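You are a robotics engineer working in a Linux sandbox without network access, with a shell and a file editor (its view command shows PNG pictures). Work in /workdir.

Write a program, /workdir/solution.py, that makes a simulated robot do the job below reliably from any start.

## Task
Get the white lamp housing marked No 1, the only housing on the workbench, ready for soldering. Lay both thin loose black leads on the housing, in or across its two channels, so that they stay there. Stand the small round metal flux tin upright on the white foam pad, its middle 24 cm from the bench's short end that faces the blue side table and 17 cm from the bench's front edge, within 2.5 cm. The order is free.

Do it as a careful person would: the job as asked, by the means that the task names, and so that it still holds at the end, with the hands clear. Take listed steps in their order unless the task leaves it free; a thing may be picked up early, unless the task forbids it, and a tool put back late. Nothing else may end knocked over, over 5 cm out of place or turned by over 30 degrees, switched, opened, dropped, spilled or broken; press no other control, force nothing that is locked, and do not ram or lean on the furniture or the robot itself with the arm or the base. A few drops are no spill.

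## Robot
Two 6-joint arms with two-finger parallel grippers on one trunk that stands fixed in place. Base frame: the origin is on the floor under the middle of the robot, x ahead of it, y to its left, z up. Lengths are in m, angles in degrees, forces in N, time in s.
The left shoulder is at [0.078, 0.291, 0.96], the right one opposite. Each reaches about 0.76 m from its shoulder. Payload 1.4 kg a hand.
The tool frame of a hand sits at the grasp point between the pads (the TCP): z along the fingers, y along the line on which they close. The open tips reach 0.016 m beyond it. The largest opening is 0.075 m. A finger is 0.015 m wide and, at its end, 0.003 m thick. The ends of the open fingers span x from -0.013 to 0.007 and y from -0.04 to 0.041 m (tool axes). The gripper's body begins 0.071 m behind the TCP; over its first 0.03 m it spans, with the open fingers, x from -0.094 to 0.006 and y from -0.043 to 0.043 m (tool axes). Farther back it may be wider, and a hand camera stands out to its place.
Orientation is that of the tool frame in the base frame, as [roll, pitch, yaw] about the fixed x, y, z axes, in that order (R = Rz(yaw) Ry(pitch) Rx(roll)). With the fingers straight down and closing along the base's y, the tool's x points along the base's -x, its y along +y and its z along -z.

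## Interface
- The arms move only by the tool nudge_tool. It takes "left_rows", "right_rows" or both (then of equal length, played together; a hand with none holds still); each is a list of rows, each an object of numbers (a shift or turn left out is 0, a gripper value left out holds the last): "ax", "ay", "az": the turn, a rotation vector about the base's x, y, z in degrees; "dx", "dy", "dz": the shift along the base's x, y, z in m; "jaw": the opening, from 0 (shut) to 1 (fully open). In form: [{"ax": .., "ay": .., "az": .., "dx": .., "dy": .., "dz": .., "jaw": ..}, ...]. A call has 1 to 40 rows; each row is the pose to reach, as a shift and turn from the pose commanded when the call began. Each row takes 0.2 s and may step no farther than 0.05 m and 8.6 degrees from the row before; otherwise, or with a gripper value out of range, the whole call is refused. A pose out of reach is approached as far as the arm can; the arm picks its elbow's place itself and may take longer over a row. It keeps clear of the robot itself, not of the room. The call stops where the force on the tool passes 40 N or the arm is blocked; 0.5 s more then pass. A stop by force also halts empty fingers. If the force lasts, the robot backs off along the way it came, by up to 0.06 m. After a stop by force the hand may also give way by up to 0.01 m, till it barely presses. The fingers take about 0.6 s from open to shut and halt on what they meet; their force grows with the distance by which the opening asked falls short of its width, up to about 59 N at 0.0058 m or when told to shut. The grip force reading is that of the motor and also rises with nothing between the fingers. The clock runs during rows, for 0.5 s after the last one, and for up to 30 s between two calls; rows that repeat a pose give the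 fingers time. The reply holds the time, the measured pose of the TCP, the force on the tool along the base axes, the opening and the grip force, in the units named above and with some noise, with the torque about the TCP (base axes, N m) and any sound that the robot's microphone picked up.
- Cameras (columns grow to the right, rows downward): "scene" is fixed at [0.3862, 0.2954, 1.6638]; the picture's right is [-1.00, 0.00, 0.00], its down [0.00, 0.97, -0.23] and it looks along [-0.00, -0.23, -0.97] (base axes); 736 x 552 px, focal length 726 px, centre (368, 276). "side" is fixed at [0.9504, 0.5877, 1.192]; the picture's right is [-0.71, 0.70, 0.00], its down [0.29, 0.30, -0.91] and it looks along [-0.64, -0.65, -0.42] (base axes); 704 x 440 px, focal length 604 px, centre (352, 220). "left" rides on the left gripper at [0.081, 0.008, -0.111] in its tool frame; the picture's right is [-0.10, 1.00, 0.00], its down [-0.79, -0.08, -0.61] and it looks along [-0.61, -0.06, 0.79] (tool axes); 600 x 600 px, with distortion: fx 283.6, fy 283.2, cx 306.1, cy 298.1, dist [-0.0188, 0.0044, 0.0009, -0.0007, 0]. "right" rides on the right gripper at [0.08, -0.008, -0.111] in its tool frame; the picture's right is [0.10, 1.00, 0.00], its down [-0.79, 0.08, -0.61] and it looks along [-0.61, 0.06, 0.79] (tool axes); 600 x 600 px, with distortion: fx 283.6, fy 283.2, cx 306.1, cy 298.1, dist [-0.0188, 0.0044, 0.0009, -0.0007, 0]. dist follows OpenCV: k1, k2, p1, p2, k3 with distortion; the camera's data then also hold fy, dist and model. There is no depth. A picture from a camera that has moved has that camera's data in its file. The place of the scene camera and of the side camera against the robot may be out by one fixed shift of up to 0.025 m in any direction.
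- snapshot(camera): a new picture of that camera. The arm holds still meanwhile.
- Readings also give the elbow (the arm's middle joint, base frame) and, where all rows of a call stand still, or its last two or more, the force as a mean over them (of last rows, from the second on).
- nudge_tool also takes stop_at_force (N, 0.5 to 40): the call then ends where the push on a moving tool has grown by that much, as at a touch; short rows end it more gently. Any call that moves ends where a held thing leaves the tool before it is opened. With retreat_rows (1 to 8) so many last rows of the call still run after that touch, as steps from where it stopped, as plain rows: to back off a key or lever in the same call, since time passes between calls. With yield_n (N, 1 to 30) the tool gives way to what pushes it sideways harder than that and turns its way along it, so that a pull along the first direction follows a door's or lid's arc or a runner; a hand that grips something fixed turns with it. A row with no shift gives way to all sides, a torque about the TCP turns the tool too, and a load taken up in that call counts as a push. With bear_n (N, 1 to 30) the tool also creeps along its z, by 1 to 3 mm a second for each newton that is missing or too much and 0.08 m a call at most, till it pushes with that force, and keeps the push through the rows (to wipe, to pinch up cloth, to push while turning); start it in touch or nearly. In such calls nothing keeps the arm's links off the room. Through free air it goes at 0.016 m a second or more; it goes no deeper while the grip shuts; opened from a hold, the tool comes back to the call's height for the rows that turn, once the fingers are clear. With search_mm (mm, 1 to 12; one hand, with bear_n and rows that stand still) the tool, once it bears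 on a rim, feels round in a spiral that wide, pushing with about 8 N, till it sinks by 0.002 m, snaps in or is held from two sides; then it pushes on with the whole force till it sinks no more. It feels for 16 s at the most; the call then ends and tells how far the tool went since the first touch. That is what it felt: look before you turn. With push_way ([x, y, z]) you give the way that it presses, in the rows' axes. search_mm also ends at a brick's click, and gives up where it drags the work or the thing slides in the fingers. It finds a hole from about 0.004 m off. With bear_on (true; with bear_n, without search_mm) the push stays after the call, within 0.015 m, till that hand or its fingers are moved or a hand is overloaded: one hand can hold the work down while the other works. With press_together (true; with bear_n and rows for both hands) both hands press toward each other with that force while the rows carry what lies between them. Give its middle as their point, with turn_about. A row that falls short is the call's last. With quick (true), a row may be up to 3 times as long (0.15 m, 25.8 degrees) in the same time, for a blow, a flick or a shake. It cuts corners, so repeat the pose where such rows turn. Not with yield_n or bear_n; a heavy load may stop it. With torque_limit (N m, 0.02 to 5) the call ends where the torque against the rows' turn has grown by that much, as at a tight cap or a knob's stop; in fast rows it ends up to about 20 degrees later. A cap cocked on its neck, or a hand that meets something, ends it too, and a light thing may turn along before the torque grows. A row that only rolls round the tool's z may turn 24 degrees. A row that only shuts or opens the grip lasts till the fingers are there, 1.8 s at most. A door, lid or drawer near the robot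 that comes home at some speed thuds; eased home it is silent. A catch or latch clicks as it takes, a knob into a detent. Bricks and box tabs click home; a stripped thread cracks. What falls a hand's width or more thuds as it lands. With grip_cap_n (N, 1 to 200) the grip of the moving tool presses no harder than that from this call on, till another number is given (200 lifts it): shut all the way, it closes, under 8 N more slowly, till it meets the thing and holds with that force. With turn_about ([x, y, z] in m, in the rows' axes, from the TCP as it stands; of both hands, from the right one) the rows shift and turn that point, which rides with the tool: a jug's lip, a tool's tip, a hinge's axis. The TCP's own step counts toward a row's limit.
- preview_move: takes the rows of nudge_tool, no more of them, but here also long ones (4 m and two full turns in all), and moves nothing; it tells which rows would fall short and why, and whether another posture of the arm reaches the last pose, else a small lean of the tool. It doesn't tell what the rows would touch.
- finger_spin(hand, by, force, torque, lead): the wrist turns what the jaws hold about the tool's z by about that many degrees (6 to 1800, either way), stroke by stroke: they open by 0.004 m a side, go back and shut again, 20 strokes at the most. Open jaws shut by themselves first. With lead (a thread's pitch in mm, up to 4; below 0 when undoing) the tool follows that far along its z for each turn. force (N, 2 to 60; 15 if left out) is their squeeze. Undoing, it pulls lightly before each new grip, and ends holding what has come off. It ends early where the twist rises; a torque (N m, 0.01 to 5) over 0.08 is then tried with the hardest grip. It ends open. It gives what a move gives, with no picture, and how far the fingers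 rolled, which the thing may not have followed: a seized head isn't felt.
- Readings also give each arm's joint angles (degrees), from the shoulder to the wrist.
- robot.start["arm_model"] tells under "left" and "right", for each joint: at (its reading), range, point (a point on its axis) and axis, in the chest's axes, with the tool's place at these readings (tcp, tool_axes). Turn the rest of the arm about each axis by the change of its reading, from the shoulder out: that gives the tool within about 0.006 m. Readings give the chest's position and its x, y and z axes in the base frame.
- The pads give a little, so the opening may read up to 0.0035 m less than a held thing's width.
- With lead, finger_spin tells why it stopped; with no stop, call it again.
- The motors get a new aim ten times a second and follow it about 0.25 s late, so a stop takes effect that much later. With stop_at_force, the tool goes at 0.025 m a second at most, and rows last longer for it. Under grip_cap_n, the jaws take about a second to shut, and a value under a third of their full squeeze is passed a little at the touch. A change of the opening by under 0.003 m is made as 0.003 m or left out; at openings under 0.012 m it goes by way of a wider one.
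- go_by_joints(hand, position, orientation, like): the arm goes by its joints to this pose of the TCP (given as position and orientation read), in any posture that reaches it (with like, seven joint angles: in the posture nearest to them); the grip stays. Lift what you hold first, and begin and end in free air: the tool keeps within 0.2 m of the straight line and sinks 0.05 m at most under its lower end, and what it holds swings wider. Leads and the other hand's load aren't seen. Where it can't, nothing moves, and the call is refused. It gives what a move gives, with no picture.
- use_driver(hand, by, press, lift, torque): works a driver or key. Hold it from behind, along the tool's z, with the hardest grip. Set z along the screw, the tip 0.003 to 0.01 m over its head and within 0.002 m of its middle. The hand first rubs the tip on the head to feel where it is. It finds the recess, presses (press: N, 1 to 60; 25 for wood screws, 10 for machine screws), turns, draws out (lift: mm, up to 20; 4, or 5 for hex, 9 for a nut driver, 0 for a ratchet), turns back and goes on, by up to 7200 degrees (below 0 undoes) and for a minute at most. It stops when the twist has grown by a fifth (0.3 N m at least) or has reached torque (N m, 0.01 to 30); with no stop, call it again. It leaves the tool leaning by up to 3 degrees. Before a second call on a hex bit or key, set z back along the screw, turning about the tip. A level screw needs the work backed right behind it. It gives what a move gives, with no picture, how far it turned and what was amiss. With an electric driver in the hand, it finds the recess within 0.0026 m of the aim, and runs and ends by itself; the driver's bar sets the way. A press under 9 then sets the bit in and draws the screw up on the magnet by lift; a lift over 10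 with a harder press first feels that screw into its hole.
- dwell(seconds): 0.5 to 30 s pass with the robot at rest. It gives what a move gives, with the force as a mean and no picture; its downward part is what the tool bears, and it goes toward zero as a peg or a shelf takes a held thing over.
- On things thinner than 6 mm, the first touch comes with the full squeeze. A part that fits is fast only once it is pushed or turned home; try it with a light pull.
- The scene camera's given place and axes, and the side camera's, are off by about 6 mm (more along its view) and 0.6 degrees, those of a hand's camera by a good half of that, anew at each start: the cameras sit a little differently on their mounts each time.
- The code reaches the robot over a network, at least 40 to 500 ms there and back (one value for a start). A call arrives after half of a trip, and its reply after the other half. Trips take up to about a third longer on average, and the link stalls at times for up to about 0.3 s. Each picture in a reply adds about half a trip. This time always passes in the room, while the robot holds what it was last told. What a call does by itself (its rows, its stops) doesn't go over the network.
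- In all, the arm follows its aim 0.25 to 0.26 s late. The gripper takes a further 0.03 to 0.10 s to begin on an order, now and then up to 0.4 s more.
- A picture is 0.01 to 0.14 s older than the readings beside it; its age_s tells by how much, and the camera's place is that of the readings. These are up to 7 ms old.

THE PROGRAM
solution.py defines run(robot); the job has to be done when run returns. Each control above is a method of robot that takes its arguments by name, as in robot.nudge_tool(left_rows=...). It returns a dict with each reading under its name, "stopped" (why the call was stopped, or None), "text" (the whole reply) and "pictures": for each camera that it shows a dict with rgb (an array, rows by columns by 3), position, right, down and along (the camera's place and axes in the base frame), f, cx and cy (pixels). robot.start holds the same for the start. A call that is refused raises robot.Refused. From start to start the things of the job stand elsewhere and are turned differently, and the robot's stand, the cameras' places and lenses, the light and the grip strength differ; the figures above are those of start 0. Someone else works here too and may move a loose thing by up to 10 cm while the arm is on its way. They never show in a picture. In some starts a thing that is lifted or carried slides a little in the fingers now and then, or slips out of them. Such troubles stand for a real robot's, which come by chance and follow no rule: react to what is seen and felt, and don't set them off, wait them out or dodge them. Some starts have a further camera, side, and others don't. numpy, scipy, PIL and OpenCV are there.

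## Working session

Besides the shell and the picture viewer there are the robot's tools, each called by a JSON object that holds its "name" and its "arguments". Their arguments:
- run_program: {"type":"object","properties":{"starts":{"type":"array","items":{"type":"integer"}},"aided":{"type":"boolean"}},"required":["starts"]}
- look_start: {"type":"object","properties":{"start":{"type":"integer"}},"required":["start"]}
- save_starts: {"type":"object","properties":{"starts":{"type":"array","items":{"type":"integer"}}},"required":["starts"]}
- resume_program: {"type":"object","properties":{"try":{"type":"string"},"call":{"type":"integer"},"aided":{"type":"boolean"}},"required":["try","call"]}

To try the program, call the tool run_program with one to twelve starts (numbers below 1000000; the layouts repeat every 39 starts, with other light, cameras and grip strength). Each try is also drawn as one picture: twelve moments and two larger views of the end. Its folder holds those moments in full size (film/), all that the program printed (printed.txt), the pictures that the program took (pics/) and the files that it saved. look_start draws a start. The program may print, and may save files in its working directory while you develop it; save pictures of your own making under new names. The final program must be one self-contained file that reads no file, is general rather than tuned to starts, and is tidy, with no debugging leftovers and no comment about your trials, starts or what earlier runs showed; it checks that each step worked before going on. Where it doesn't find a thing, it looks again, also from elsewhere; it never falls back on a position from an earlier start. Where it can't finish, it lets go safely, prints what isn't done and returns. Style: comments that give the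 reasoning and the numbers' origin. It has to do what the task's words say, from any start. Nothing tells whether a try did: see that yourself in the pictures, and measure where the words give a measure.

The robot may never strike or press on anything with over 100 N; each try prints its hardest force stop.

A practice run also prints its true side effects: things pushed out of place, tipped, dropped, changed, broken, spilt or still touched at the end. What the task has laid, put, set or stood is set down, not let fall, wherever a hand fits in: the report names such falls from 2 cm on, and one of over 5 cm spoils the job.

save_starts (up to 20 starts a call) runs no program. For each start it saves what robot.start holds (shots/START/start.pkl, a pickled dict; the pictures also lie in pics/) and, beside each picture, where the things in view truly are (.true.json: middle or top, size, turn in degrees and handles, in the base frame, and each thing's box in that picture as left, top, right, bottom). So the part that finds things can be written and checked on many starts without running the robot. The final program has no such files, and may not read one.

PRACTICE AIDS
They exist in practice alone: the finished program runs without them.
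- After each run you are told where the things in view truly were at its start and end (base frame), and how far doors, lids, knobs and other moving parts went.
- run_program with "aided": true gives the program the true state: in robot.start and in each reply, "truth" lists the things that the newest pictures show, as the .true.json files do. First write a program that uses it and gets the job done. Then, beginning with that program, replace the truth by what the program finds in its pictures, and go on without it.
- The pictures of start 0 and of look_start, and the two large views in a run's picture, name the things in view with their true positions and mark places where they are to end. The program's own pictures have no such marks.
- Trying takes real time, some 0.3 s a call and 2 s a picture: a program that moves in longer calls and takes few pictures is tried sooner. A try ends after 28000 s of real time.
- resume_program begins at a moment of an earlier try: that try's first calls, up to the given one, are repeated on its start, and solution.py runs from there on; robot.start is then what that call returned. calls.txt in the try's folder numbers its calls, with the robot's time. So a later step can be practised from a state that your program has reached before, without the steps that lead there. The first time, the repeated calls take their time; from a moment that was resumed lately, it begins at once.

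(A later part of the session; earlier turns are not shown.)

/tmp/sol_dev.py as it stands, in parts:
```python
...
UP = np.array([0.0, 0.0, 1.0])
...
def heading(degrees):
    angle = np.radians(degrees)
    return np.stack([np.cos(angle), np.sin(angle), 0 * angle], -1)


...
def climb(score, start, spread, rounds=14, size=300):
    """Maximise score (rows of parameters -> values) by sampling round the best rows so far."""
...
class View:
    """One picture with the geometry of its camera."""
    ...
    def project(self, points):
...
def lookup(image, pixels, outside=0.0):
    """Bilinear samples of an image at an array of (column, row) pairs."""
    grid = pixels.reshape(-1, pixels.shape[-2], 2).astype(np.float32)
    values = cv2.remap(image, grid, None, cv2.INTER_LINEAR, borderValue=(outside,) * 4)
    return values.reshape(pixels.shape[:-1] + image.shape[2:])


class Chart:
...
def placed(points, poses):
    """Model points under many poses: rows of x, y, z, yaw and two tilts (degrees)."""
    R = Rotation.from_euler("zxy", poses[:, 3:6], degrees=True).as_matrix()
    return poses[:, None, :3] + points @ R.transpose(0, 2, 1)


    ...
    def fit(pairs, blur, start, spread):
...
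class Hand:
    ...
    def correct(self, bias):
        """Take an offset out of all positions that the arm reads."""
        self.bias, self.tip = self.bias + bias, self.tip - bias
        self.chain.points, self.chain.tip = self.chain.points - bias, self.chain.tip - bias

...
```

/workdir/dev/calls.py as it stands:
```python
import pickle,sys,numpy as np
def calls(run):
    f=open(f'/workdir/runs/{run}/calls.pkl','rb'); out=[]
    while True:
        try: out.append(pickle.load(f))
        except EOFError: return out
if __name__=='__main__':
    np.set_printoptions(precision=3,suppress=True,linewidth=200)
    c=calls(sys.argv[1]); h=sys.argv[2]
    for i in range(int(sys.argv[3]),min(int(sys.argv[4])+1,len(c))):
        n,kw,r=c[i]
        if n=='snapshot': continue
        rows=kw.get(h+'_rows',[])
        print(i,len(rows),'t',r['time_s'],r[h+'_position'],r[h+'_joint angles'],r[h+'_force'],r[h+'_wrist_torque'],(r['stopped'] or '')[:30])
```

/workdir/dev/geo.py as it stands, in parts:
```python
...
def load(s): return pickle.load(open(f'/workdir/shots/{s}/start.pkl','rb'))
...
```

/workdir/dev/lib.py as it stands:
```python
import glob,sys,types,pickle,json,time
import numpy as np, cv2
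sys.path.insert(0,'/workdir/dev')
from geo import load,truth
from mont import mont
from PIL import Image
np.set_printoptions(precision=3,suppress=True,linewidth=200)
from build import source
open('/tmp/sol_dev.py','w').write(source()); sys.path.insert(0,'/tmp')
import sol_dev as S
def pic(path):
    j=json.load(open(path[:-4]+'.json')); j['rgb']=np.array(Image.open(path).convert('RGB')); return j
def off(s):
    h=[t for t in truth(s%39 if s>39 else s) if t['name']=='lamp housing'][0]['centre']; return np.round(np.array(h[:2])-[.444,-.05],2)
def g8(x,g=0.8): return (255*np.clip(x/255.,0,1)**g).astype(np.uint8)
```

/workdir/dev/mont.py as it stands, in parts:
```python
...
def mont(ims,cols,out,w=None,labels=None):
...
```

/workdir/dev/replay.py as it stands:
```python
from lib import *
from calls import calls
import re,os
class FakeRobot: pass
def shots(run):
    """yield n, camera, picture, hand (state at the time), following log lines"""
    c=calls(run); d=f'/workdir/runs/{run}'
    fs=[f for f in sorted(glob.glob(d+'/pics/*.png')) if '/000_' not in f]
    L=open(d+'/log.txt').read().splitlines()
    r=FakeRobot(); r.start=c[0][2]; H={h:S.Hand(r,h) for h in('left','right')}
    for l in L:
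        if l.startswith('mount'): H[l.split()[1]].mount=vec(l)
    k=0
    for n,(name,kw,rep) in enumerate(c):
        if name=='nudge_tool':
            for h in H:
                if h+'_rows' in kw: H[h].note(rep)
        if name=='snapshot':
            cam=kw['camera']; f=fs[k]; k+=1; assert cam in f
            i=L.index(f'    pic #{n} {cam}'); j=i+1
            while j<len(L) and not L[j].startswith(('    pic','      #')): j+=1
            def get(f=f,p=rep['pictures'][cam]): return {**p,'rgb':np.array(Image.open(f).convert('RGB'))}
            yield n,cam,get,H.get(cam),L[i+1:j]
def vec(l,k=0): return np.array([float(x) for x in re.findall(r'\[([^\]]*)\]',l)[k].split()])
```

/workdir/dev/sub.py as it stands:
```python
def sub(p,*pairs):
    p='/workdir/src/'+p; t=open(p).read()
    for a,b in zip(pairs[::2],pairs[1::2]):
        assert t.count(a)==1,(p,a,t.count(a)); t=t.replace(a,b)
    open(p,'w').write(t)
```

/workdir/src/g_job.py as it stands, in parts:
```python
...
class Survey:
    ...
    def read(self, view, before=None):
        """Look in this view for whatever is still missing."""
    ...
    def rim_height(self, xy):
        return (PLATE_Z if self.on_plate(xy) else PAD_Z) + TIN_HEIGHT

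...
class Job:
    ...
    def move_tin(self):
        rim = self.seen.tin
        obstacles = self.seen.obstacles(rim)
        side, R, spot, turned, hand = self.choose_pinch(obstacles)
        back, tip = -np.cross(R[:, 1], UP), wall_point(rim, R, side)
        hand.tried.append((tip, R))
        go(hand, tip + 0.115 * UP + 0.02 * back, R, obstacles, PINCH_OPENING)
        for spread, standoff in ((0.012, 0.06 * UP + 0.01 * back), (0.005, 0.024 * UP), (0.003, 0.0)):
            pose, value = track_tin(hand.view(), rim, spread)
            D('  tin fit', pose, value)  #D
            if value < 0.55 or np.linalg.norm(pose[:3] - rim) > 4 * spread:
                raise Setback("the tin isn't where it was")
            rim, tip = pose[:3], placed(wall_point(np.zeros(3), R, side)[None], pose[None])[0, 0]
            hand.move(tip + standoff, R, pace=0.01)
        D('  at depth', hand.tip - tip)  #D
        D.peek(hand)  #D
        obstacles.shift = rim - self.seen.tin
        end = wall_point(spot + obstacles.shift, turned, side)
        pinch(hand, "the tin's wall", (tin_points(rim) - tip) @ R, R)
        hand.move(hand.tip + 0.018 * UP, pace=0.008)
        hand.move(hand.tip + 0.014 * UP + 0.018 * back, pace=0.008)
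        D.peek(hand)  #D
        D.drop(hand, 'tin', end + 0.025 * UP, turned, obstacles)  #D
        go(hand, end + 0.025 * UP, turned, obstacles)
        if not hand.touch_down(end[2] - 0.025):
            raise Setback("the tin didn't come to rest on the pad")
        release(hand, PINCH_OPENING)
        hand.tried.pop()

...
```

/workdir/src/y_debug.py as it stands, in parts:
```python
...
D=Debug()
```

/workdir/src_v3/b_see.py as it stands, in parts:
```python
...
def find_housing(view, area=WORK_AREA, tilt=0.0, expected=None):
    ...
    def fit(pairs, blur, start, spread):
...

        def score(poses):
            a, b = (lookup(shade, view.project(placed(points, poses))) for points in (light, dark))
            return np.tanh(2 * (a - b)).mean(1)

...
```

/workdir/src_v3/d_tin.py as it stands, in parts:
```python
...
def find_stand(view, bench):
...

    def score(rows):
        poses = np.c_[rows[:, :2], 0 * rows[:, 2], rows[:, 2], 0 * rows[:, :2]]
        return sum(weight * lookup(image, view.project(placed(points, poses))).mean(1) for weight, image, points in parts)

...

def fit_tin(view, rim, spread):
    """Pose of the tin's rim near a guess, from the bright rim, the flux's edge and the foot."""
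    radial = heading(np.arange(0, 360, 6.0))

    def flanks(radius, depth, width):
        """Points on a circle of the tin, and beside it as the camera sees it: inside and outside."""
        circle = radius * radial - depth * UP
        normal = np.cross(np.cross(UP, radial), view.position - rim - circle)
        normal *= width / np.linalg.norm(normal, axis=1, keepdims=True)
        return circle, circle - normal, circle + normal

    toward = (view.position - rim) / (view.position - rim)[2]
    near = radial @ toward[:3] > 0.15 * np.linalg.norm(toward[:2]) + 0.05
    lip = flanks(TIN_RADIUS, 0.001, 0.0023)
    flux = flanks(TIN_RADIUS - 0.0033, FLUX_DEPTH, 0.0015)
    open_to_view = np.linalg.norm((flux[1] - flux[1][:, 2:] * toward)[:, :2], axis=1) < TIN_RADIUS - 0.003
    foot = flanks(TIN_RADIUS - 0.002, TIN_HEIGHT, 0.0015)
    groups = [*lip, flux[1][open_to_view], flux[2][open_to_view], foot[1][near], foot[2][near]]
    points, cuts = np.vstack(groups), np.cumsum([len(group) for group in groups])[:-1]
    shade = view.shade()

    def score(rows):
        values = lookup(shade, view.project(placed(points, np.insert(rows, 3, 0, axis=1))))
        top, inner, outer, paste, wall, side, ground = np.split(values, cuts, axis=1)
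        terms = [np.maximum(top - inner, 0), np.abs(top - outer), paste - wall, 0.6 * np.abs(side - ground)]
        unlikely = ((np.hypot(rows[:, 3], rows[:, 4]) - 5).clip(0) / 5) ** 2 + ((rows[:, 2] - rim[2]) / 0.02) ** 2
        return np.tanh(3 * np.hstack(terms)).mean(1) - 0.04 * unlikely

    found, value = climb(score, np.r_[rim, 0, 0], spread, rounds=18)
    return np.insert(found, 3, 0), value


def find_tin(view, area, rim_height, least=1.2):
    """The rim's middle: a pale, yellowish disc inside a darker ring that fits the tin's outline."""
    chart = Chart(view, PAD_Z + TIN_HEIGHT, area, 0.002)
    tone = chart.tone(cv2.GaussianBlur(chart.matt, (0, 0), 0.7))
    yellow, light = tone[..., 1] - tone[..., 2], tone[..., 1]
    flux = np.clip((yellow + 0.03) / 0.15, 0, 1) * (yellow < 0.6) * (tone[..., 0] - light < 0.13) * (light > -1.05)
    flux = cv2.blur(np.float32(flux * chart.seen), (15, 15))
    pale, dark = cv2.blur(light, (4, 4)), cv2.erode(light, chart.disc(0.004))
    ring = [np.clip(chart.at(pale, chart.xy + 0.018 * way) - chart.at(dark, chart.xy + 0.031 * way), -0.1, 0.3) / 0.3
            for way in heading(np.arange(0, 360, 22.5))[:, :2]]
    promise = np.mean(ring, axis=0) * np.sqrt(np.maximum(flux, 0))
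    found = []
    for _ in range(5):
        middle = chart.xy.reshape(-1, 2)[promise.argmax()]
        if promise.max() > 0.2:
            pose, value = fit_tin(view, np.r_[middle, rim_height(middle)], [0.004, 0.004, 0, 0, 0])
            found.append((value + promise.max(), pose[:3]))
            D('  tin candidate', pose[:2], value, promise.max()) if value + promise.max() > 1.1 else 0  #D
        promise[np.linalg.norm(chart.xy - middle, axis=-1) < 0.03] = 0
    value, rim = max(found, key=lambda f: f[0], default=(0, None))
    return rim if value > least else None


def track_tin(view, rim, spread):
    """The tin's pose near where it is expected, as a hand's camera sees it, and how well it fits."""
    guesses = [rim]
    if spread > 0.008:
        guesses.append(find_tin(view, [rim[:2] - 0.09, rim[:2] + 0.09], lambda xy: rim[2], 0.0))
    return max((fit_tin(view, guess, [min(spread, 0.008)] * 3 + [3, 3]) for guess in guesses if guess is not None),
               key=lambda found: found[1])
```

View /workdir/view/a.png

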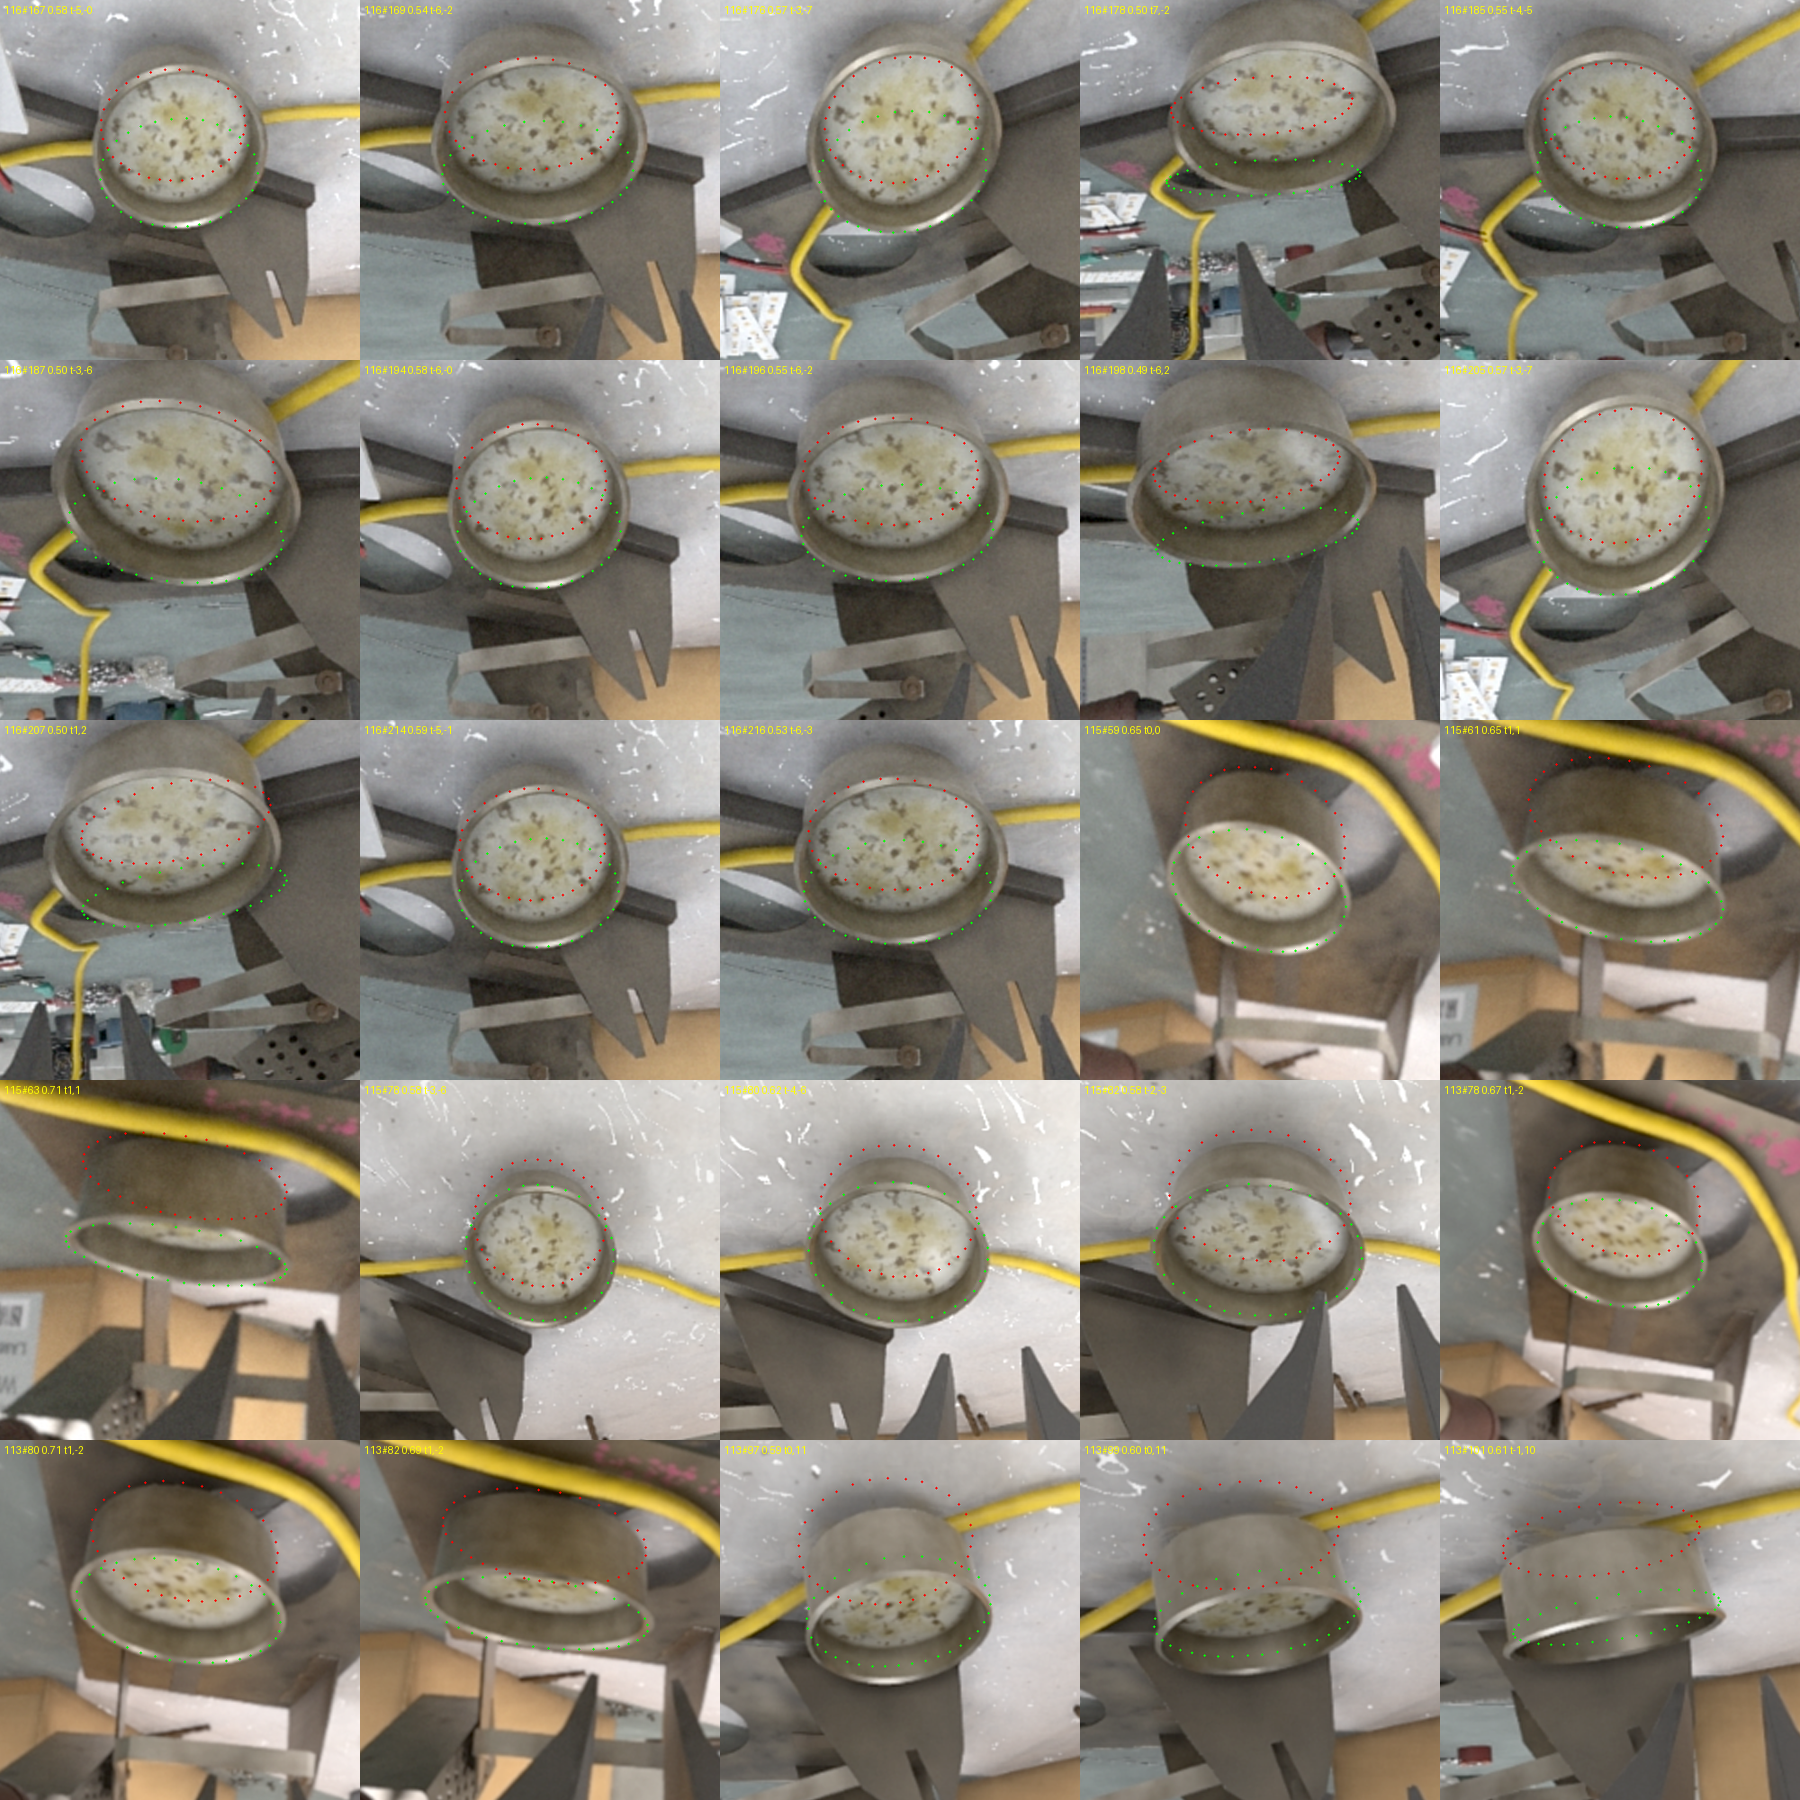

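```bash
cd /workdir && python3 - <<'E'
import sys; sys.path.insert(0,'dev')
from sub import sub
sub('d_tin.py',
'''def fit_tin(view, rim, spread):
    """Pose of the tin's rim near a guess, from the bright rim, the flux's edge and the foot."""
    radial = heading(np.arange(0, 360, 6.0))
''','''def fit_tin(view, guess, spread):
    """Pose of the tin's rim near a guess, from the bright rim, the flux's edge and the foot."""
    radial = heading(np.arange(0, 360, 6.0))
    eye = Rotation.from_euler("xy", guess[4:], degrees=True).inv().apply(view.position - guess[:3])
''',
"np.cross(np.cross(UP, radial), view.position - rim - circle)","np.cross(np.cross(UP, radial), eye - circle)",
"""    toward = (view.position - rim) / (view.position - rim)[2]
    near = radial @ toward[:3] >""","""    toward = eye / max(eye[2], 0.001)
    near = radial @ toward >""",
"""    def score(rows):
        values = lookup(shade, view.project(placed(points, np.insert(rows, 3, 0, axis=1))))
""","""    def score(poses):
        values = lookup(shade, view.project(placed(points, poses)))
""",
"""        unlikely = ((np.hypot(rows[:, 3], rows[:, 4]) - 5).clip(0) / 5) ** 2 + ((rows[:, 2] - rim[2]) / 0.02) ** 2
""","""        change = poses - guess
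        unlikely = ((np.hypot(change[:, 4], change[:, 5]) - 5).clip(0) / 5) ** 2 + (change[:, 2] / 0.02) ** 2
""",
"""    found, value = climb(score, np.r_[rim, 0, 0], spread, rounds=18)
    return np.insert(found, 3, 0), value
""","""    return climb(score, guess, spread, rounds=18)
""",
"fit_tin(view, np.r_[middle, rim_height(middle)], [0.004, 0.004, 0, 0, 0])","fit_tin(view, np.r_[middle, rim_height(middle), 0, 0, 0], [0.004, 0.004, 0, 0, 0, 0])",
'''def track_tin(view, rim, spread):
    """The tin's pose near where it is expected, as a hand's camera sees it, and how well it fits."""
    guesses = [rim]
    if spread > 0.008:
        guesses.append(find_tin(view, [rim[:2] - 0.09, rim[:2] + 0.09], lambda xy: rim[2], 0.0))
    return max((fit_tin(view, guess, [min(spread, 0.008)] * 3 + [3, 3]) for guess in guesses if guess is not None),
               key=lambda found: found[1])''',
'''def sight_tin(view, rim):
    """The tin's pose as a hand's camera sees it near the surveyed place, and how well it fits."""
    places = [rim, find_tin(view, [rim[:2] - 0.09, rim[:2] + 0.09], lambda xy: rim[2], 0.0)]
    found = []
    for place, tilt in itertools.product(places, [np.zeros(3), *(14 * heading(np.arange(0, 360, 60.0)))]):
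        if place is not None:
            pose, value = fit_tin(view, np.r_[place, 0, tilt[:2]], [0.008, 0.008, 0.008, 0, 3, 3])
            found.append((value - 0.03 * tilt.any(), pose))
    return fit_tin(view, max(found, key=lambda fit: fit[0])[1], [0.003, 0.003, 0.003, 0, 2, 2])''')
sub('g_job.py',
"""        for spread, standoff in ((0.012, 0.06 * UP + 0.01 * back), (0.005, 0.024 * UP), (0.003, 0.0)):
            pose, value = track_tin(hand.view(), rim, spread)
""","""        pose = None
        for spread, standoff in ((0.012, 0.06 * UP + 0.01 * back), (0.005, 0.024 * UP), (0.003, 0.0)):
            view = hand.view()
            pose, value = sight_tin(view, rim) if pose is None else fit_tin(view, pose, [spread] * 3 + [0, 3, 3])
""")
t=open('dev/replay.py').read()
t=t.replace("    k=0\n","""    k=0
    si=[i for i,l in enumerate(L) if l.startswith('shift')]; done=not si
""").replace("            def get(","""            if not done and i>si[0]: H['left'].correct(0.7*(vec(L[si[0]],1)[2]-S.HOUSING_Z)*S.UP); done=True
            def get(""")
open('dev/replay.py','w').write(t)
E
python3 dev/build.py
cat > dev/tinre.py <<'E'
# usage: tinre.py RUNGLOBS [draw] : refit the tin in the recorded hand pictures
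from replay import *
ims=[];lab=[]
for d in sorted(sum([glob.glob('/workdir/runs/'+g) for g in sys.argv[1].split(',')],[])):
  run=d.split('/')[-1]; out=[]; t0=time.time()
  for n,cam,g,h,l in shots(run):
    for x in l:
        if x.startswith('survey housing') and 'tin [' in x: rim=vec(x,1); pose=None; k=0
    f=[x for x in l if x.startswith('  tin fit')]
    if not f: continue
    old=vec(f[0]); v=S.View(g(),-h.R@h.mount-h.bias)
    pose,val=S.sight_tin(v,rim) if pose is None else S.fit_tin(v,pose,[(0.005,0.003)[k>1]]*3+[0,3,3])
    out.append(('| ' if k==0 else '')+'%.0f(%.2f/%.2f t%.0f)'%(1000*np.linalg.norm(pose[:3]-old[:3]),val,float(f[0].split()[-1]),np.hypot(*pose[4:]))); k+=1
    im=cv2.resize(g8(v.rgb,0.7),None,fx=2,fy=2,interpolation=cv2.INTER_CUBIC)
    ring=S.heading(np.arange(0,360,10.0))
    for pts,c in ((S.TIN_RADIUS*ring,(0,255,0)),((S.TIN_RADIUS-.002)*ring-S.TIN_HEIGHT*S.UP,(255,0,0))):
        for p in v.project(S.placed(pts,pose[None])[0]): cv2.circle(im,tuple(np.int32(2*p+0.5)),2,c,-1)
    c=np.int32(2*v.project(pose[:3])); im=np.pad(im,((200,200),(200,200),(0,0)))
    if np.linalg.norm(pose[:3]-old[:3])>0.003 or val<0.58:
        ims.append(Image.fromarray(im[c[1]:c[1]+400,c[0]:c[0]+400])); lab.append(f'{run[9:]}#{n} {val:.2f} t{pose[4]:.0f},{pose[5]:.0f} z{pose[2]:.3f}')
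  print(run,*out,'%.0fs'%(time.time()-t0),flush=True)
if ims: mont(ims[:35],7,'/workdir/view/a.png',w=240,labels=lab[:35])
E
cd dev && python3 tinre.py '018_*'
```

```text
1285 lines
018_start111 | 2(0.67/0.66 t3) 0(0.69/0.68 t3) 0(0.74/0.74 t3) | 20(0.76/0.60 t17) 55(0.83/0.54 t16) | 32(0.72/0.55 t18) 37(0.85/0.54 t17) | 19(0.68/0.51 t18) | 32(0.72/0.57 t18) 47(0.83/0.61 t18) 60(0.70/0.56 t17) | 22(0.71/0.57 t18) 18(0.85/0.54 t16) | 27(0.72/0.59 t18) 42(0.82/0.62 t18) 48(0.73/0.57 t17) 29s
018_start112 | 4(0.69/0.69 t4) 0(0.72/0.72 t3) 3(0.72/0.72 t3) | 0(0.60/0.60 t2) 0(0.65/0.65 t4) 2(0.69/0.69 t4) 17s
018_start113 | 0(0.68/0.67 t3) 0(0.71/0.71 t2) 0(0.71/0.70 t2) | 1(0.67/0.59 t11) 1(0.65/0.61 t11) 2(0.64/0.61 t10) 14s
018_start114 | 1(0.70/0.70 t2) 3(0.74/0.73 t2) 0(0.76/0.77 t2) | 0(0.60/0.61 t4) 0(0.64/0.64 t5) 0(0.69/0.70 t2) 14s
018_start115 | 0(0.65/0.65 t0) 6(0.65/0.66 t1) 0(0.71/0.71 t1) | 4(0.59/0.58 t7) 3(0.63/0.62 t8) 0(0.59/0.59 t4) 15s
018_start116 | 0(0.70/0.69 t3) 0(0.74/0.73 t4) 1(0.76/0.76 t3) | 0(0.59/0.58 t5) 12(0.57/0.55 t11) | 3(0.59/0.58 t13) 22(0.56/0.51 t18) | 5(0.59/0.56 t13) 1(0.52/0.51 t8) | 1(0.59/0.59 t6) 15(0.58/0.55 t12) 27(0.62/0.49 t17) | 1(0.59/0.58 t8) 10(0.51/0.50 t10) | 0(0.60/0.59 t5) 13(0.57/0.54 t11) 52s
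018_start117 | 0(0.68/0.67 t4) 0(0.68/0.67 t3) 0(0.70/0.70 t4) | 4(0.66/0.62 t10) 2(0.68/0.66 t9) 1(0.69/0.68 t9) 18s
018_start118 | 0(0.71/0.71 t2) 0(0.74/0.74 t2) 0(0.75/0.75 t2) 9s
```

View /workdir/view/a.png

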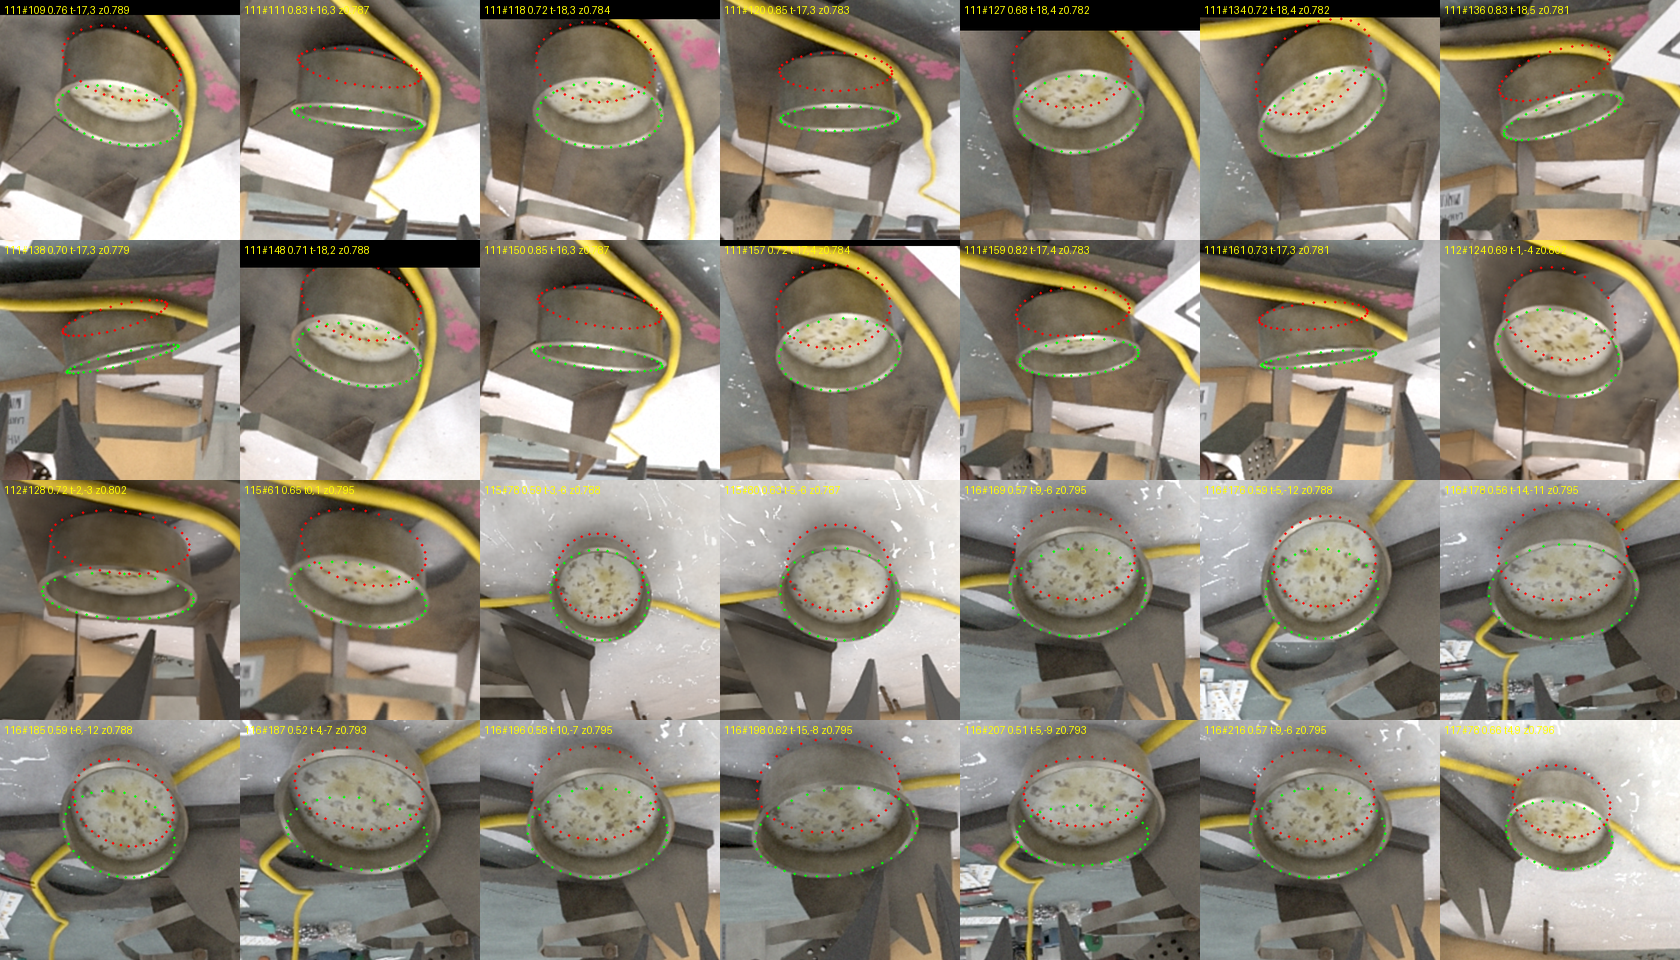

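```bash
cd /workdir/dev && cat > t1.py <<'E'
from replay import *
ims=[];lab=[]
for n,cam,g,h,l in shots('018_start116'):
    for x in l:
        if x.startswith('survey housing') and 'tin [' in x: rim=vec(x,1)
    if n not in (167,169,176,178,185,187): continue
    v=S.View(g(),-h.R@h.mount-h.bias); res=[]
    for z in (0,0.01):
      for m in (14,26):
        for a in range(0,360,45):
            pose,val=S.fit_tin(v,np.r_[rim+z*S.UP,0,m*S.heading(a)[:2]],[.008,.008,.008,0,3,3]); res.append((val,z,m,a,pose))
    res.sort(key=lambda r:-r[0]); print(n,rim)
    for r in res[:4]: print('   ',round(r[0],3),r[1:4],r[4].round(3))
    pose=res[0][4]
    im=cv2.resize(g8(v.rgb,0.7),None,fx=2,fy=2,interpolation=cv2.INTER_CUBIC)
    ring=S.heading(np.arange(0,360,10.0))
    for pts,c in ((S.TIN_RADIUS*ring,(0,255,0)),((S.TIN_RADIUS-.002)*ring-S.TIN_HEIGHT*S.UP,(255,0,0))):
        for p in v.project(S.placed(pts,pose[None])[0]): cv2.circle(im,tuple(np.int32(2*p+0.5)),1,c,-1)
    c=np.int32(2*v.project(pose[:3])); im=np.pad(im,((200,200),(200,200),(0,0)))
    ims.append(Image.fromarray(im[c[1]:c[1]+400,c[0]:c[0]+400]))
mont(ims,6,'/workdir/view/a.png',w=300)
E
python3 t1.py
```

```text
167 [ 0.606 -0.051  0.785]
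    0.624 (0.01, 14, 225) [  0.606  -0.044   0.795   0.    -15.009  -9.694]
    0.616 (0.01, 26, 225) [  0.607  -0.044   0.794   0.    -16.112 -11.036]
    0.615 (0, 14, 225) [  0.607  -0.044   0.795   0.    -15.178  -9.853]
    0.608 (0, 26, 225) [  0.607  -0.045   0.794   0.    -16.082 -11.128]
169 [ 0.606 -0.051  0.785]
    0.624 (0.01, 14, 225) [  0.607  -0.044   0.794   0.    -15.66   -9.274]
    0.62 (0.01, 26, 225) [  0.608  -0.045   0.793   0.    -16.111 -11.373]
    0.617 (0.01, 26, 0) [ 0.594 -0.074  0.802  0.    30.715  4.019]
    0.617 (0, 14, 225) [  0.608  -0.044   0.794   0.    -15.572  -9.472]
176 [ 0.606 -0.051  0.785]
    0.639 (0.01, 26, 225) [  0.611  -0.046   0.794   0.    -18.013 -10.987]
    0.634 (0.01, 14, 225) [  0.611  -0.045   0.795   0.    -16.257 -10.726]
    0.631 (0, 26, 225) [  0.611  -0.047   0.794   0.    -18.075 -11.04 ]
    0.624 (0, 14, 225) [  0.611  -0.046   0.794   0.    -16.916 -10.659]
178 [ 0.606 -0.051  0.785]
    0.601 (0.01, 26, 225) [  0.61   -0.05    0.794   0.    -16.806 -11.531]
    0.598 (0.01, 14, 225) [  0.609  -0.049   0.795   0.    -16.37  -11.078]
    0.593 (0, 26, 225) [  0.61   -0.05    0.794   0.    -16.828 -11.542]
    0.593 (0, 14, 225) [  0.61   -0.05    0.794   0.    -16.491 -11.148]
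185 [ 0.606 -0.051  0.785]
    0.613 (0.01, 26, 225) [  0.61   -0.047   0.793   0.    -16.949 -12.461]
    0.61 (0.01, 14, 225) [  0.609  -0.045   0.794   0.    -15.526 -11.561]
    0.607 (0, 26, 225) [  0.61   -0.047   0.793   0.    -17.023 -12.382]
    0.605 (0, 26, 45) [ 0.627 -0.111  0.786  0.    22.831 19.53 ]
187 [ 0.606 -0.051  0.785]
    0.628 (0.01, 26, 0) [ 0.588 -0.052  0.814  0.    18.439  4.728]
    0.614 (0.01, 14, 225) [  0.61   -0.047   0.794   0.    -16.255  -9.668]
    0.61 (0.01, 14, 45) [ 0.609 -0.072  0.801  0.     7.781  1.981]
    0.609 (0.01, 14, 0) [ 0.609 -0.073  0.8    0.     7.561  1.647]
```

View /workdir/view/a.png

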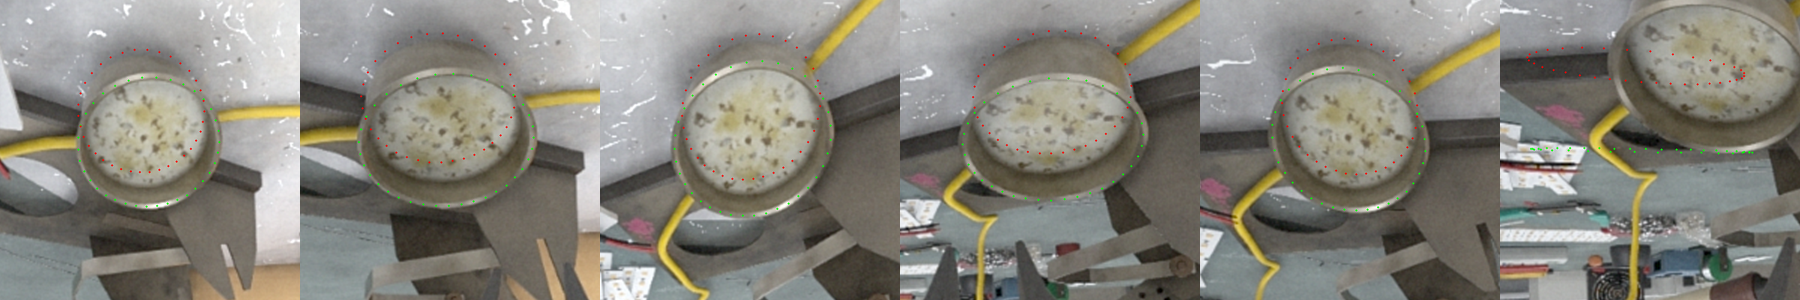

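```bash
cd /workdir && python3 - <<'E'
import sys; sys.path.insert(0,'dev')
from sub import sub
sub('d_tin.py',
"""        return np.tanh(3 * np.hstack(terms)).mean(1) - 0.04 * unlikely
""","""        rough = np.hstack([np.abs(np.diff(ring, axis=1)) for ring in (top, inner, wall)])
        return np.tanh(3 * np.hstack(terms)).mean(1) - D.lam * np.tanh(3 * rough).mean(1) - 0.04 * unlikely
""")
sub('y_debug.py',"    f=None;","    lam=0.5; f=None;")
E
python3 dev/build.py; cd dev; cat > t2.py <<'E'
from replay import *
data=[]
for d in sorted(glob.glob('/workdir/runs/018_*')+glob.glob('/workdir/runs/016_start10[0-3]')+glob.glob('/workdir/runs/017_start111')):
  run=d.split('/')[-1]
  for n,cam,g,h,l in shots(run):
    for x in l:
        if x.startswith('survey housing') and 'tin [' in x: rim=vec(x,1); k=0
    f=[x for x in l if x.startswith('  tin fit')]
    if not f: continue
    k+=1
    if k==1: data.append((run,n,S.View(g(),-h.R@h.mount-h.bias),rim,vec(f[0])))
pickle.dump([(a,b,c.__dict__,d,e) for a,b,c,d,e in data],open('first.pkl','wb')); print(len(data))
E
python3 t2.py; cat > t3.py <<'E'
from replay import *
S.D.lam=float(sys.argv[1])
for run,n,vd,rim,old in pickle.load(open('first.pkl','rb')):
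    v=S.View.__new__(S.View); v.__dict__=vd; res=[]
    if run=='018_start116' and n>160: old=np.array([.608,-.046,.794])
    if run=='018_start111' and n>105: old=None
    p2=S.find_tin(v,[rim[:2]-.09,rim[:2]+.09],lambda xy:rim[2],0.0)
    for place in (rim,p2):
      if place is None: continue
      for tilt in [np.zeros(3),*(15*S.heading(np.arange(0,360,60.0)))]:
        pose,val=S.fit_tin(v,np.r_[place+0.005*S.UP*tilt.any(),0,tilt[:2]],[.008,.008,.008,0,3,3]); res.append((val,pose))
    res.sort(key=lambda r:-r[0]); b=res[0]
    other=max([r[0] for r in res if np.linalg.norm(r[1][:3]-b[1][:3])>0.008],default=0)
    print(run[9:],n,'%.2f m%.2f t%.0f e%s'%(b[0],b[0]-other,np.hypot(*b[1][4:]),'-' if old is None else '%.0f'%(1000*np.linalg.norm(b[1][:3]-old[:3]))),end=' | ',flush=True)
E
(python3 t3.py 0.5 > o1.txt & python3 t3.py 1.0 > o2.txt; wait); cat o1.txt; echo; echo; cat o2.txt
```

```text
1286 lines
35
100 60 0.60 m0.11 t3 e1 | 100 82 0.56 m0.56 t6 e2 | 101 63 0.57 m0.17 t4 e0 | 101 85 0.54 m0.08 t2 e3 | 102 59 0.58 m0.07 t4 e0 | 102 80 0.56 m0.08 t4 e3 | 103 61 0.52 m0.16 t3 e1 | 111 119 0.56 m0.16 t3 e0 | 111 137 0.58 m0.15 t13 e6 | 111 160 0.56 m0.09 t3 e1 | 111 93 0.56 m0.15 t3 e1 | 111 109 0.65 m0.19 t18 e- | 111 118 0.60 m0.16 t18 e- | 111 127 0.56 m0.14 t18 e- | 111 134 0.59 m0.13 t18 e- | 111 148 0.60 m0.16 t18 e- | 111 157 0.60 m0.12 t18 e- | 112 124 0.58 m0.09 t4 e5 | 112 184 0.51 m0.02 t3 e1 | 113 78 0.58 m0.08 t2 e0 | 113 97 0.56 m0.22 t11 e1 | 114 58 0.58 m0.11 t3 e0 | 114 77 0.51 m0.10 t4 e1 | 115 59 0.55 m0.05 t1 e1 | 115 78 0.51 m0.08 t9 e5 | 116 148 0.58 m0.12 t3 e4 | 116 167 0.51 m0.04 t17 e3 | 116 176 0.52 m0.06 t19 e3 | 116 185 0.50 m0.06 t19 e2 | 116 194 0.51 m0.04 t17 e3 | 116 205 0.52 m0.06 t20 e3 | 116 214 0.52 m0.04 t18 e3 | 117 59 0.57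 m0.08 t4 e1 | 117 78 0.55 m0.16 t10 e3 | 118 58 0.60 m0.15 t1 e1 | 

100 60 0.50 m0.16 t3 e1 | 100 82 0.48 m0.48 t2 e4 | 101 63 0.47 m0.12 t4 e1 | 101 85 0.46 m0.08 t2 e2 | 102 59 0.48 m0.06 t4 e0 | 102 80 0.48 m0.13 t3 e2 | 103 61 0.42 m0.15 t3 e1 | 111 119 0.45 m0.09 t3 e1 | 111 137 0.49 m0.14 t13 e6 | 111 160 0.47 m0.09 t3 e0 | 111 93 0.46 m0.17 t3 e1 | 111 109 0.56 m0.22 t18 e- | 111 118 0.52 m0.19 t18 e- | 111 127 0.46 m0.15 t18 e- | 111 134 0.50 m0.14 t19 e- | 111 148 0.52 m0.19 t17 e- | 111 157 0.50 m0.16 t18 e- | 112 124 0.48 m0.09 t4 e5 | 112 184 0.43 m0.15 t3 e2 | 113 78 0.48 m0.07 t2 e0 | 113 97 0.46 m0.25 t11 e1 | 114 58 0.48 m0.13 t4 e1 | 114 77 0.43 m0.10 t2 e1 | 115 59 0.46 m0.10 t1 e1 | 115 78 0.44 m0.10 t9 e5 | 116 148 0.48 m0.16 t3 e4 | 116 167 0.42 m0.05 t17 e3 | 116 176 0.43 m0.08 t19 e3 | 116 185 0.41 m0.07 t19 e2 | 116 194 0.42 m0.05 t18 e4 | 116 205 0.43 m0.08 t20 e3 | 116 214 0.42 m0.04 t18 e2 | 117 59 0.47 m0.12 t5 e2 | 117 78 0.45 m0.19 t10 e3 | 118 58 0.49 m0.16 t3 e1 | 
```

```bash
cd /workdir && python3 - <<'E'
import sys; sys.path.insert(0,'dev')
from sub import sub
sub('d_tin.py',"D.lam * ","",
"""    for place, tilt in itertools.product(places, [np.zeros(3), *(14 * heading(np.arange(0, 360, 60.0)))]):
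        if place is not None:
            pose, value = fit_tin(view, np.r_[place, 0, tilt[:2]], [0.008, 0.008, 0.008, 0, 3, 3])
            found.append((value - 0.03 * tilt.any(), pose))
    return fit_tin(view, max(found, key=lambda fit: fit[0])[1], [0.003, 0.003, 0.003, 0, 2, 2])""",
"""    for place, tilt in itertools.product(places, [np.zeros(3), *(15 * heading(np.arange(0, 360, 60.0)))]):
        if place is not None:
            found.append(fit_tin(view, np.r_[place + 0.005 * UP * tilt.any(), 0, tilt[:2]], [0.008] * 3 + [0, 3, 3]))
    return fit_tin(view, max(found, key=lambda fit: fit[1])[0], [0.003] * 3 + [0, 2, 2])""",
"if value + promise.max() > 1.1 else 0","if value + promise.max() > 0.7 else 0")
sub('y_debug.py',"lam=0.5; ","")
E
python3 dev/build.py; cd dev; cat > t4.py <<'E'
from replay import *
import io
sh=pickle.load(open('/workdir/dev/shifts.pkl','rb'))
vs=[]
for d in sorted(glob.glob('/workdir/runs/018_*')+glob.glob('/workdir/runs/016_*')):
    run=d.split('/')[-1]; L=open(d+'/log.txt').read().splitlines(); s=vec([l for l in L if l.startswith('shift')][0])
    gs=[g for n,cam,g,h,l in shots(run) if cam=='scene'][2:]
    vs+=[(run,gs[0],s),(run,gs[-1],s)]
best=[];sec=[]
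for run,g,s in vs:
    S.D.f=io.StringIO(); S.find_tin(S.View(g(),s),S.WORK_AREA,lambda xy:0.79)
    c=sorted([(float(l.split()[-2])+float(l.split()[-1]),float(l.split()[-2])) for l in S.D.f.getvalue().splitlines()])[::-1]+[(0,0)]*2
    best.append(c[0][0]); sec.append(c[1][0])
print(np.sort(best).round(2)[:10],np.sort(sec).round(2)[-10:])
best=[];sec=[]
for k in sh:
    st=load(k)
    if 'side' not in st['pictures']: continue
    S.D.f=io.StringIO(); r=S.find_tin(S.View(st['pictures']['side']),S.WORK_AREA,lambda xy:0.795,0)
    c=sorted([(float(l.split()[-2])+float(l.split()[-1]),float(l.split()[-2])) for l in S.D.f.getvalue().splitlines()])[::-1]+[(0,0)]*2
    print(k,None if r is None else (r[:2]-off(k)).round(2),round(c[0][0],2),round(c[1][0],2),end=' | ')
E
(python3 t4.py > o1.txt & python3 tinre.py '018_*,016_start10[0-5]' > o2.txt; wait); cat o1.txt; echo; sed -E 's/\/0\.[0-9]+//g' o2.txt
```

```text
1285 lines
[1.2  1.21 1.28 1.29 1.3  1.3  1.3  1.31 1.31 1.31] [0.85 0.9  0.91 0.91 0.91 0.92 0.93 0.94 1.   1.  ]
0 [ 0.59 -0.13] 1.34 0 | 1 [ 0.59 -0.11] 1.05 0.81 | 2 [ 0.59 -0.12] 1.34 0.71 | 3 [ 0.57 -0.13] 1.27 0.93 | 4 [ 0.57 -0.11] 1.22 0.78 | 5 [ 0.6  -0.13] 1.39 0.71 | 6 [ 0.6  -0.13] 1.04 0.74 | 7 [ 0.58 -0.08] 1.06 0.73 | 8 [ 0.56 -0.12] 0.79 0.79 | 9 [ 0.57 -0.1 ] 1.24 0.81 | 10 [ 0.59 -0.12] 1.35 0.78 | 11 [ 0.59 -0.11] 1.37 0 | 12 [ 0.6  -0.11] 1.37 0.91 | 14 [ 0.59 -0.1 ] 1.07 0.82 | 15 [ 0.6  -0.09] 1.21 0.77 | 16 [ 0.59 -0.11] 0.98 0.89 | 17 [ 0.6 -0.1] 1.45 0.94 | 18 [ 0.59 -0.12] 1.15 0.76 | 19 [ 0.58 -0.1 ] 1.21 0.88 | 20 [ 0.71 -0.29] 0.89 0.8 | 21 [ 0.6  -0.13] 1.25 0.78 | 22 [ 0.57 -0.08] 1.26 0.82 | 23 [ 0.57 -0.1 ] 1.2 0.78 | 24 [ 0.59 -0.12] 1.31 0.88 | 25 [ 0.6  -0.37] 0.99 0.91 | 26 [ 0.59 -0.11] 1.1 0.9 | 27 [ 0.6 -0.1] 1.23 0.79 | 28 [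 0.58 -0.12] 1.12 0.75 | 29 [ 0.6  -0.12] 0.99 0.77 | 30 [ 0.59 -0.12] 1.49 0.89 | 31 [ 0.59 -0.13] 1.09 0.79 | 32 [ 0.58 -0.12] 1.01 0.71 | 33 [ 0.59 -0.12] 1.2 0.77 | 34 [ 0.56 -0.11] 1.49 0.91 | 35 [ 0.59 -0.08] 1.13 0.99 | 36 [ 0.59 -0.1 ] 1.31 0 | 37 [ 0.56 -0.12] 1.39 0.93 | 38 [ 0.59 -0.11] 1.13 0.89 | 39 [ 0.6  -0.11] 1.23 0.81 | 
016_start100 | 1(0.50 t3) 0(0.58 t2) 3(0.56 t3) | 4(0.48 t2) 4(0.47 t0) 1(0.47 t4) 11s
016_start101 | 0(0.47 t4) 1(0.53 t5) 3(0.57 t5) | 3(0.46 t2) 6(0.49 t5) 5(0.49 t4) 11s
016_start102 | 1(0.49 t3) 0(0.52 t3) 0(0.50 t3) | 2(0.48 t4) 2(0.48 t4) 4(0.42 t4) 11s
016_start103 | 2(0.43 t3) 2(0.39 t3) 5(0.39 t2) 5s
016_start104 | 0(0.47 t1) 1(0.54 t1) 0(0.55 t2) 4s
016_start105 | 1(0.49 t1) 1(0.54 t2) 0(0.56 t2) 4s
018_start111 | 1(0.47 t3) 0(0.48 t3) 1(0.53 t3) | 19(0.58 t18) 56(0.58 t16) | 31(0.54 t18) 44(0.66 t16) | 19(0.49 t18) | 31(0.53 t19) 47(0.64 t18) 73(0.55 t23) | 22(0.53 t18) 22(0.63 t15) | 26(0.53 t18) 42(0.63 t18) 47(0.51 t17) 37s
018_start112 | 5(0.49 t4) 0(0.53 t3) 2(0.51 t3) | 2(0.43 t3) 1(0.44 t4) 2(0.48 t5) 10s
018_start113 | 1(0.49 t2) 0(0.52 t2) 0(0.52 t2) | 1(0.46 t11) 3(0.40 t12) 6(0.34 t10) 9s
018_start114 | 1(0.48 t3) 1(0.51 t3) 2(0.56 t2) | 2(0.42 t2) 0(0.44 t5) 3(0.48 t2) 10s
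018_start115 | 1(0.46 t2) 0(0.46 t1) 1(0.52 t1) | 4(0.44 t9) 2(0.46 t8) 2(0.39 t8) 10s
018_start116 | 4(0.48 t3) 1(0.53 t4) 1(0.51 t3) | 15(0.43 t18) 17(0.44 t18) | 21(0.46 t21) 20(0.39 t20) | 23(0.43 t21) 16(0.40 t20) | 17(0.44 t18) 20(0.45 t17) 28(0.41 t17) | 21(0.46 t21) 20(0.39 t17) | 16(0.44 t19) 18(0.42 t19) 37s
018_start117 | 2(0.47 t5) 6(0.47 t4) 1(0.51 t4) | 2(0.45 t10) 3(0.44 t11) 0(0.45 t9) 10s
018_start118 | 1(0.49 t3) 0(0.55 t2) 1(0.55 t2) 6s
```

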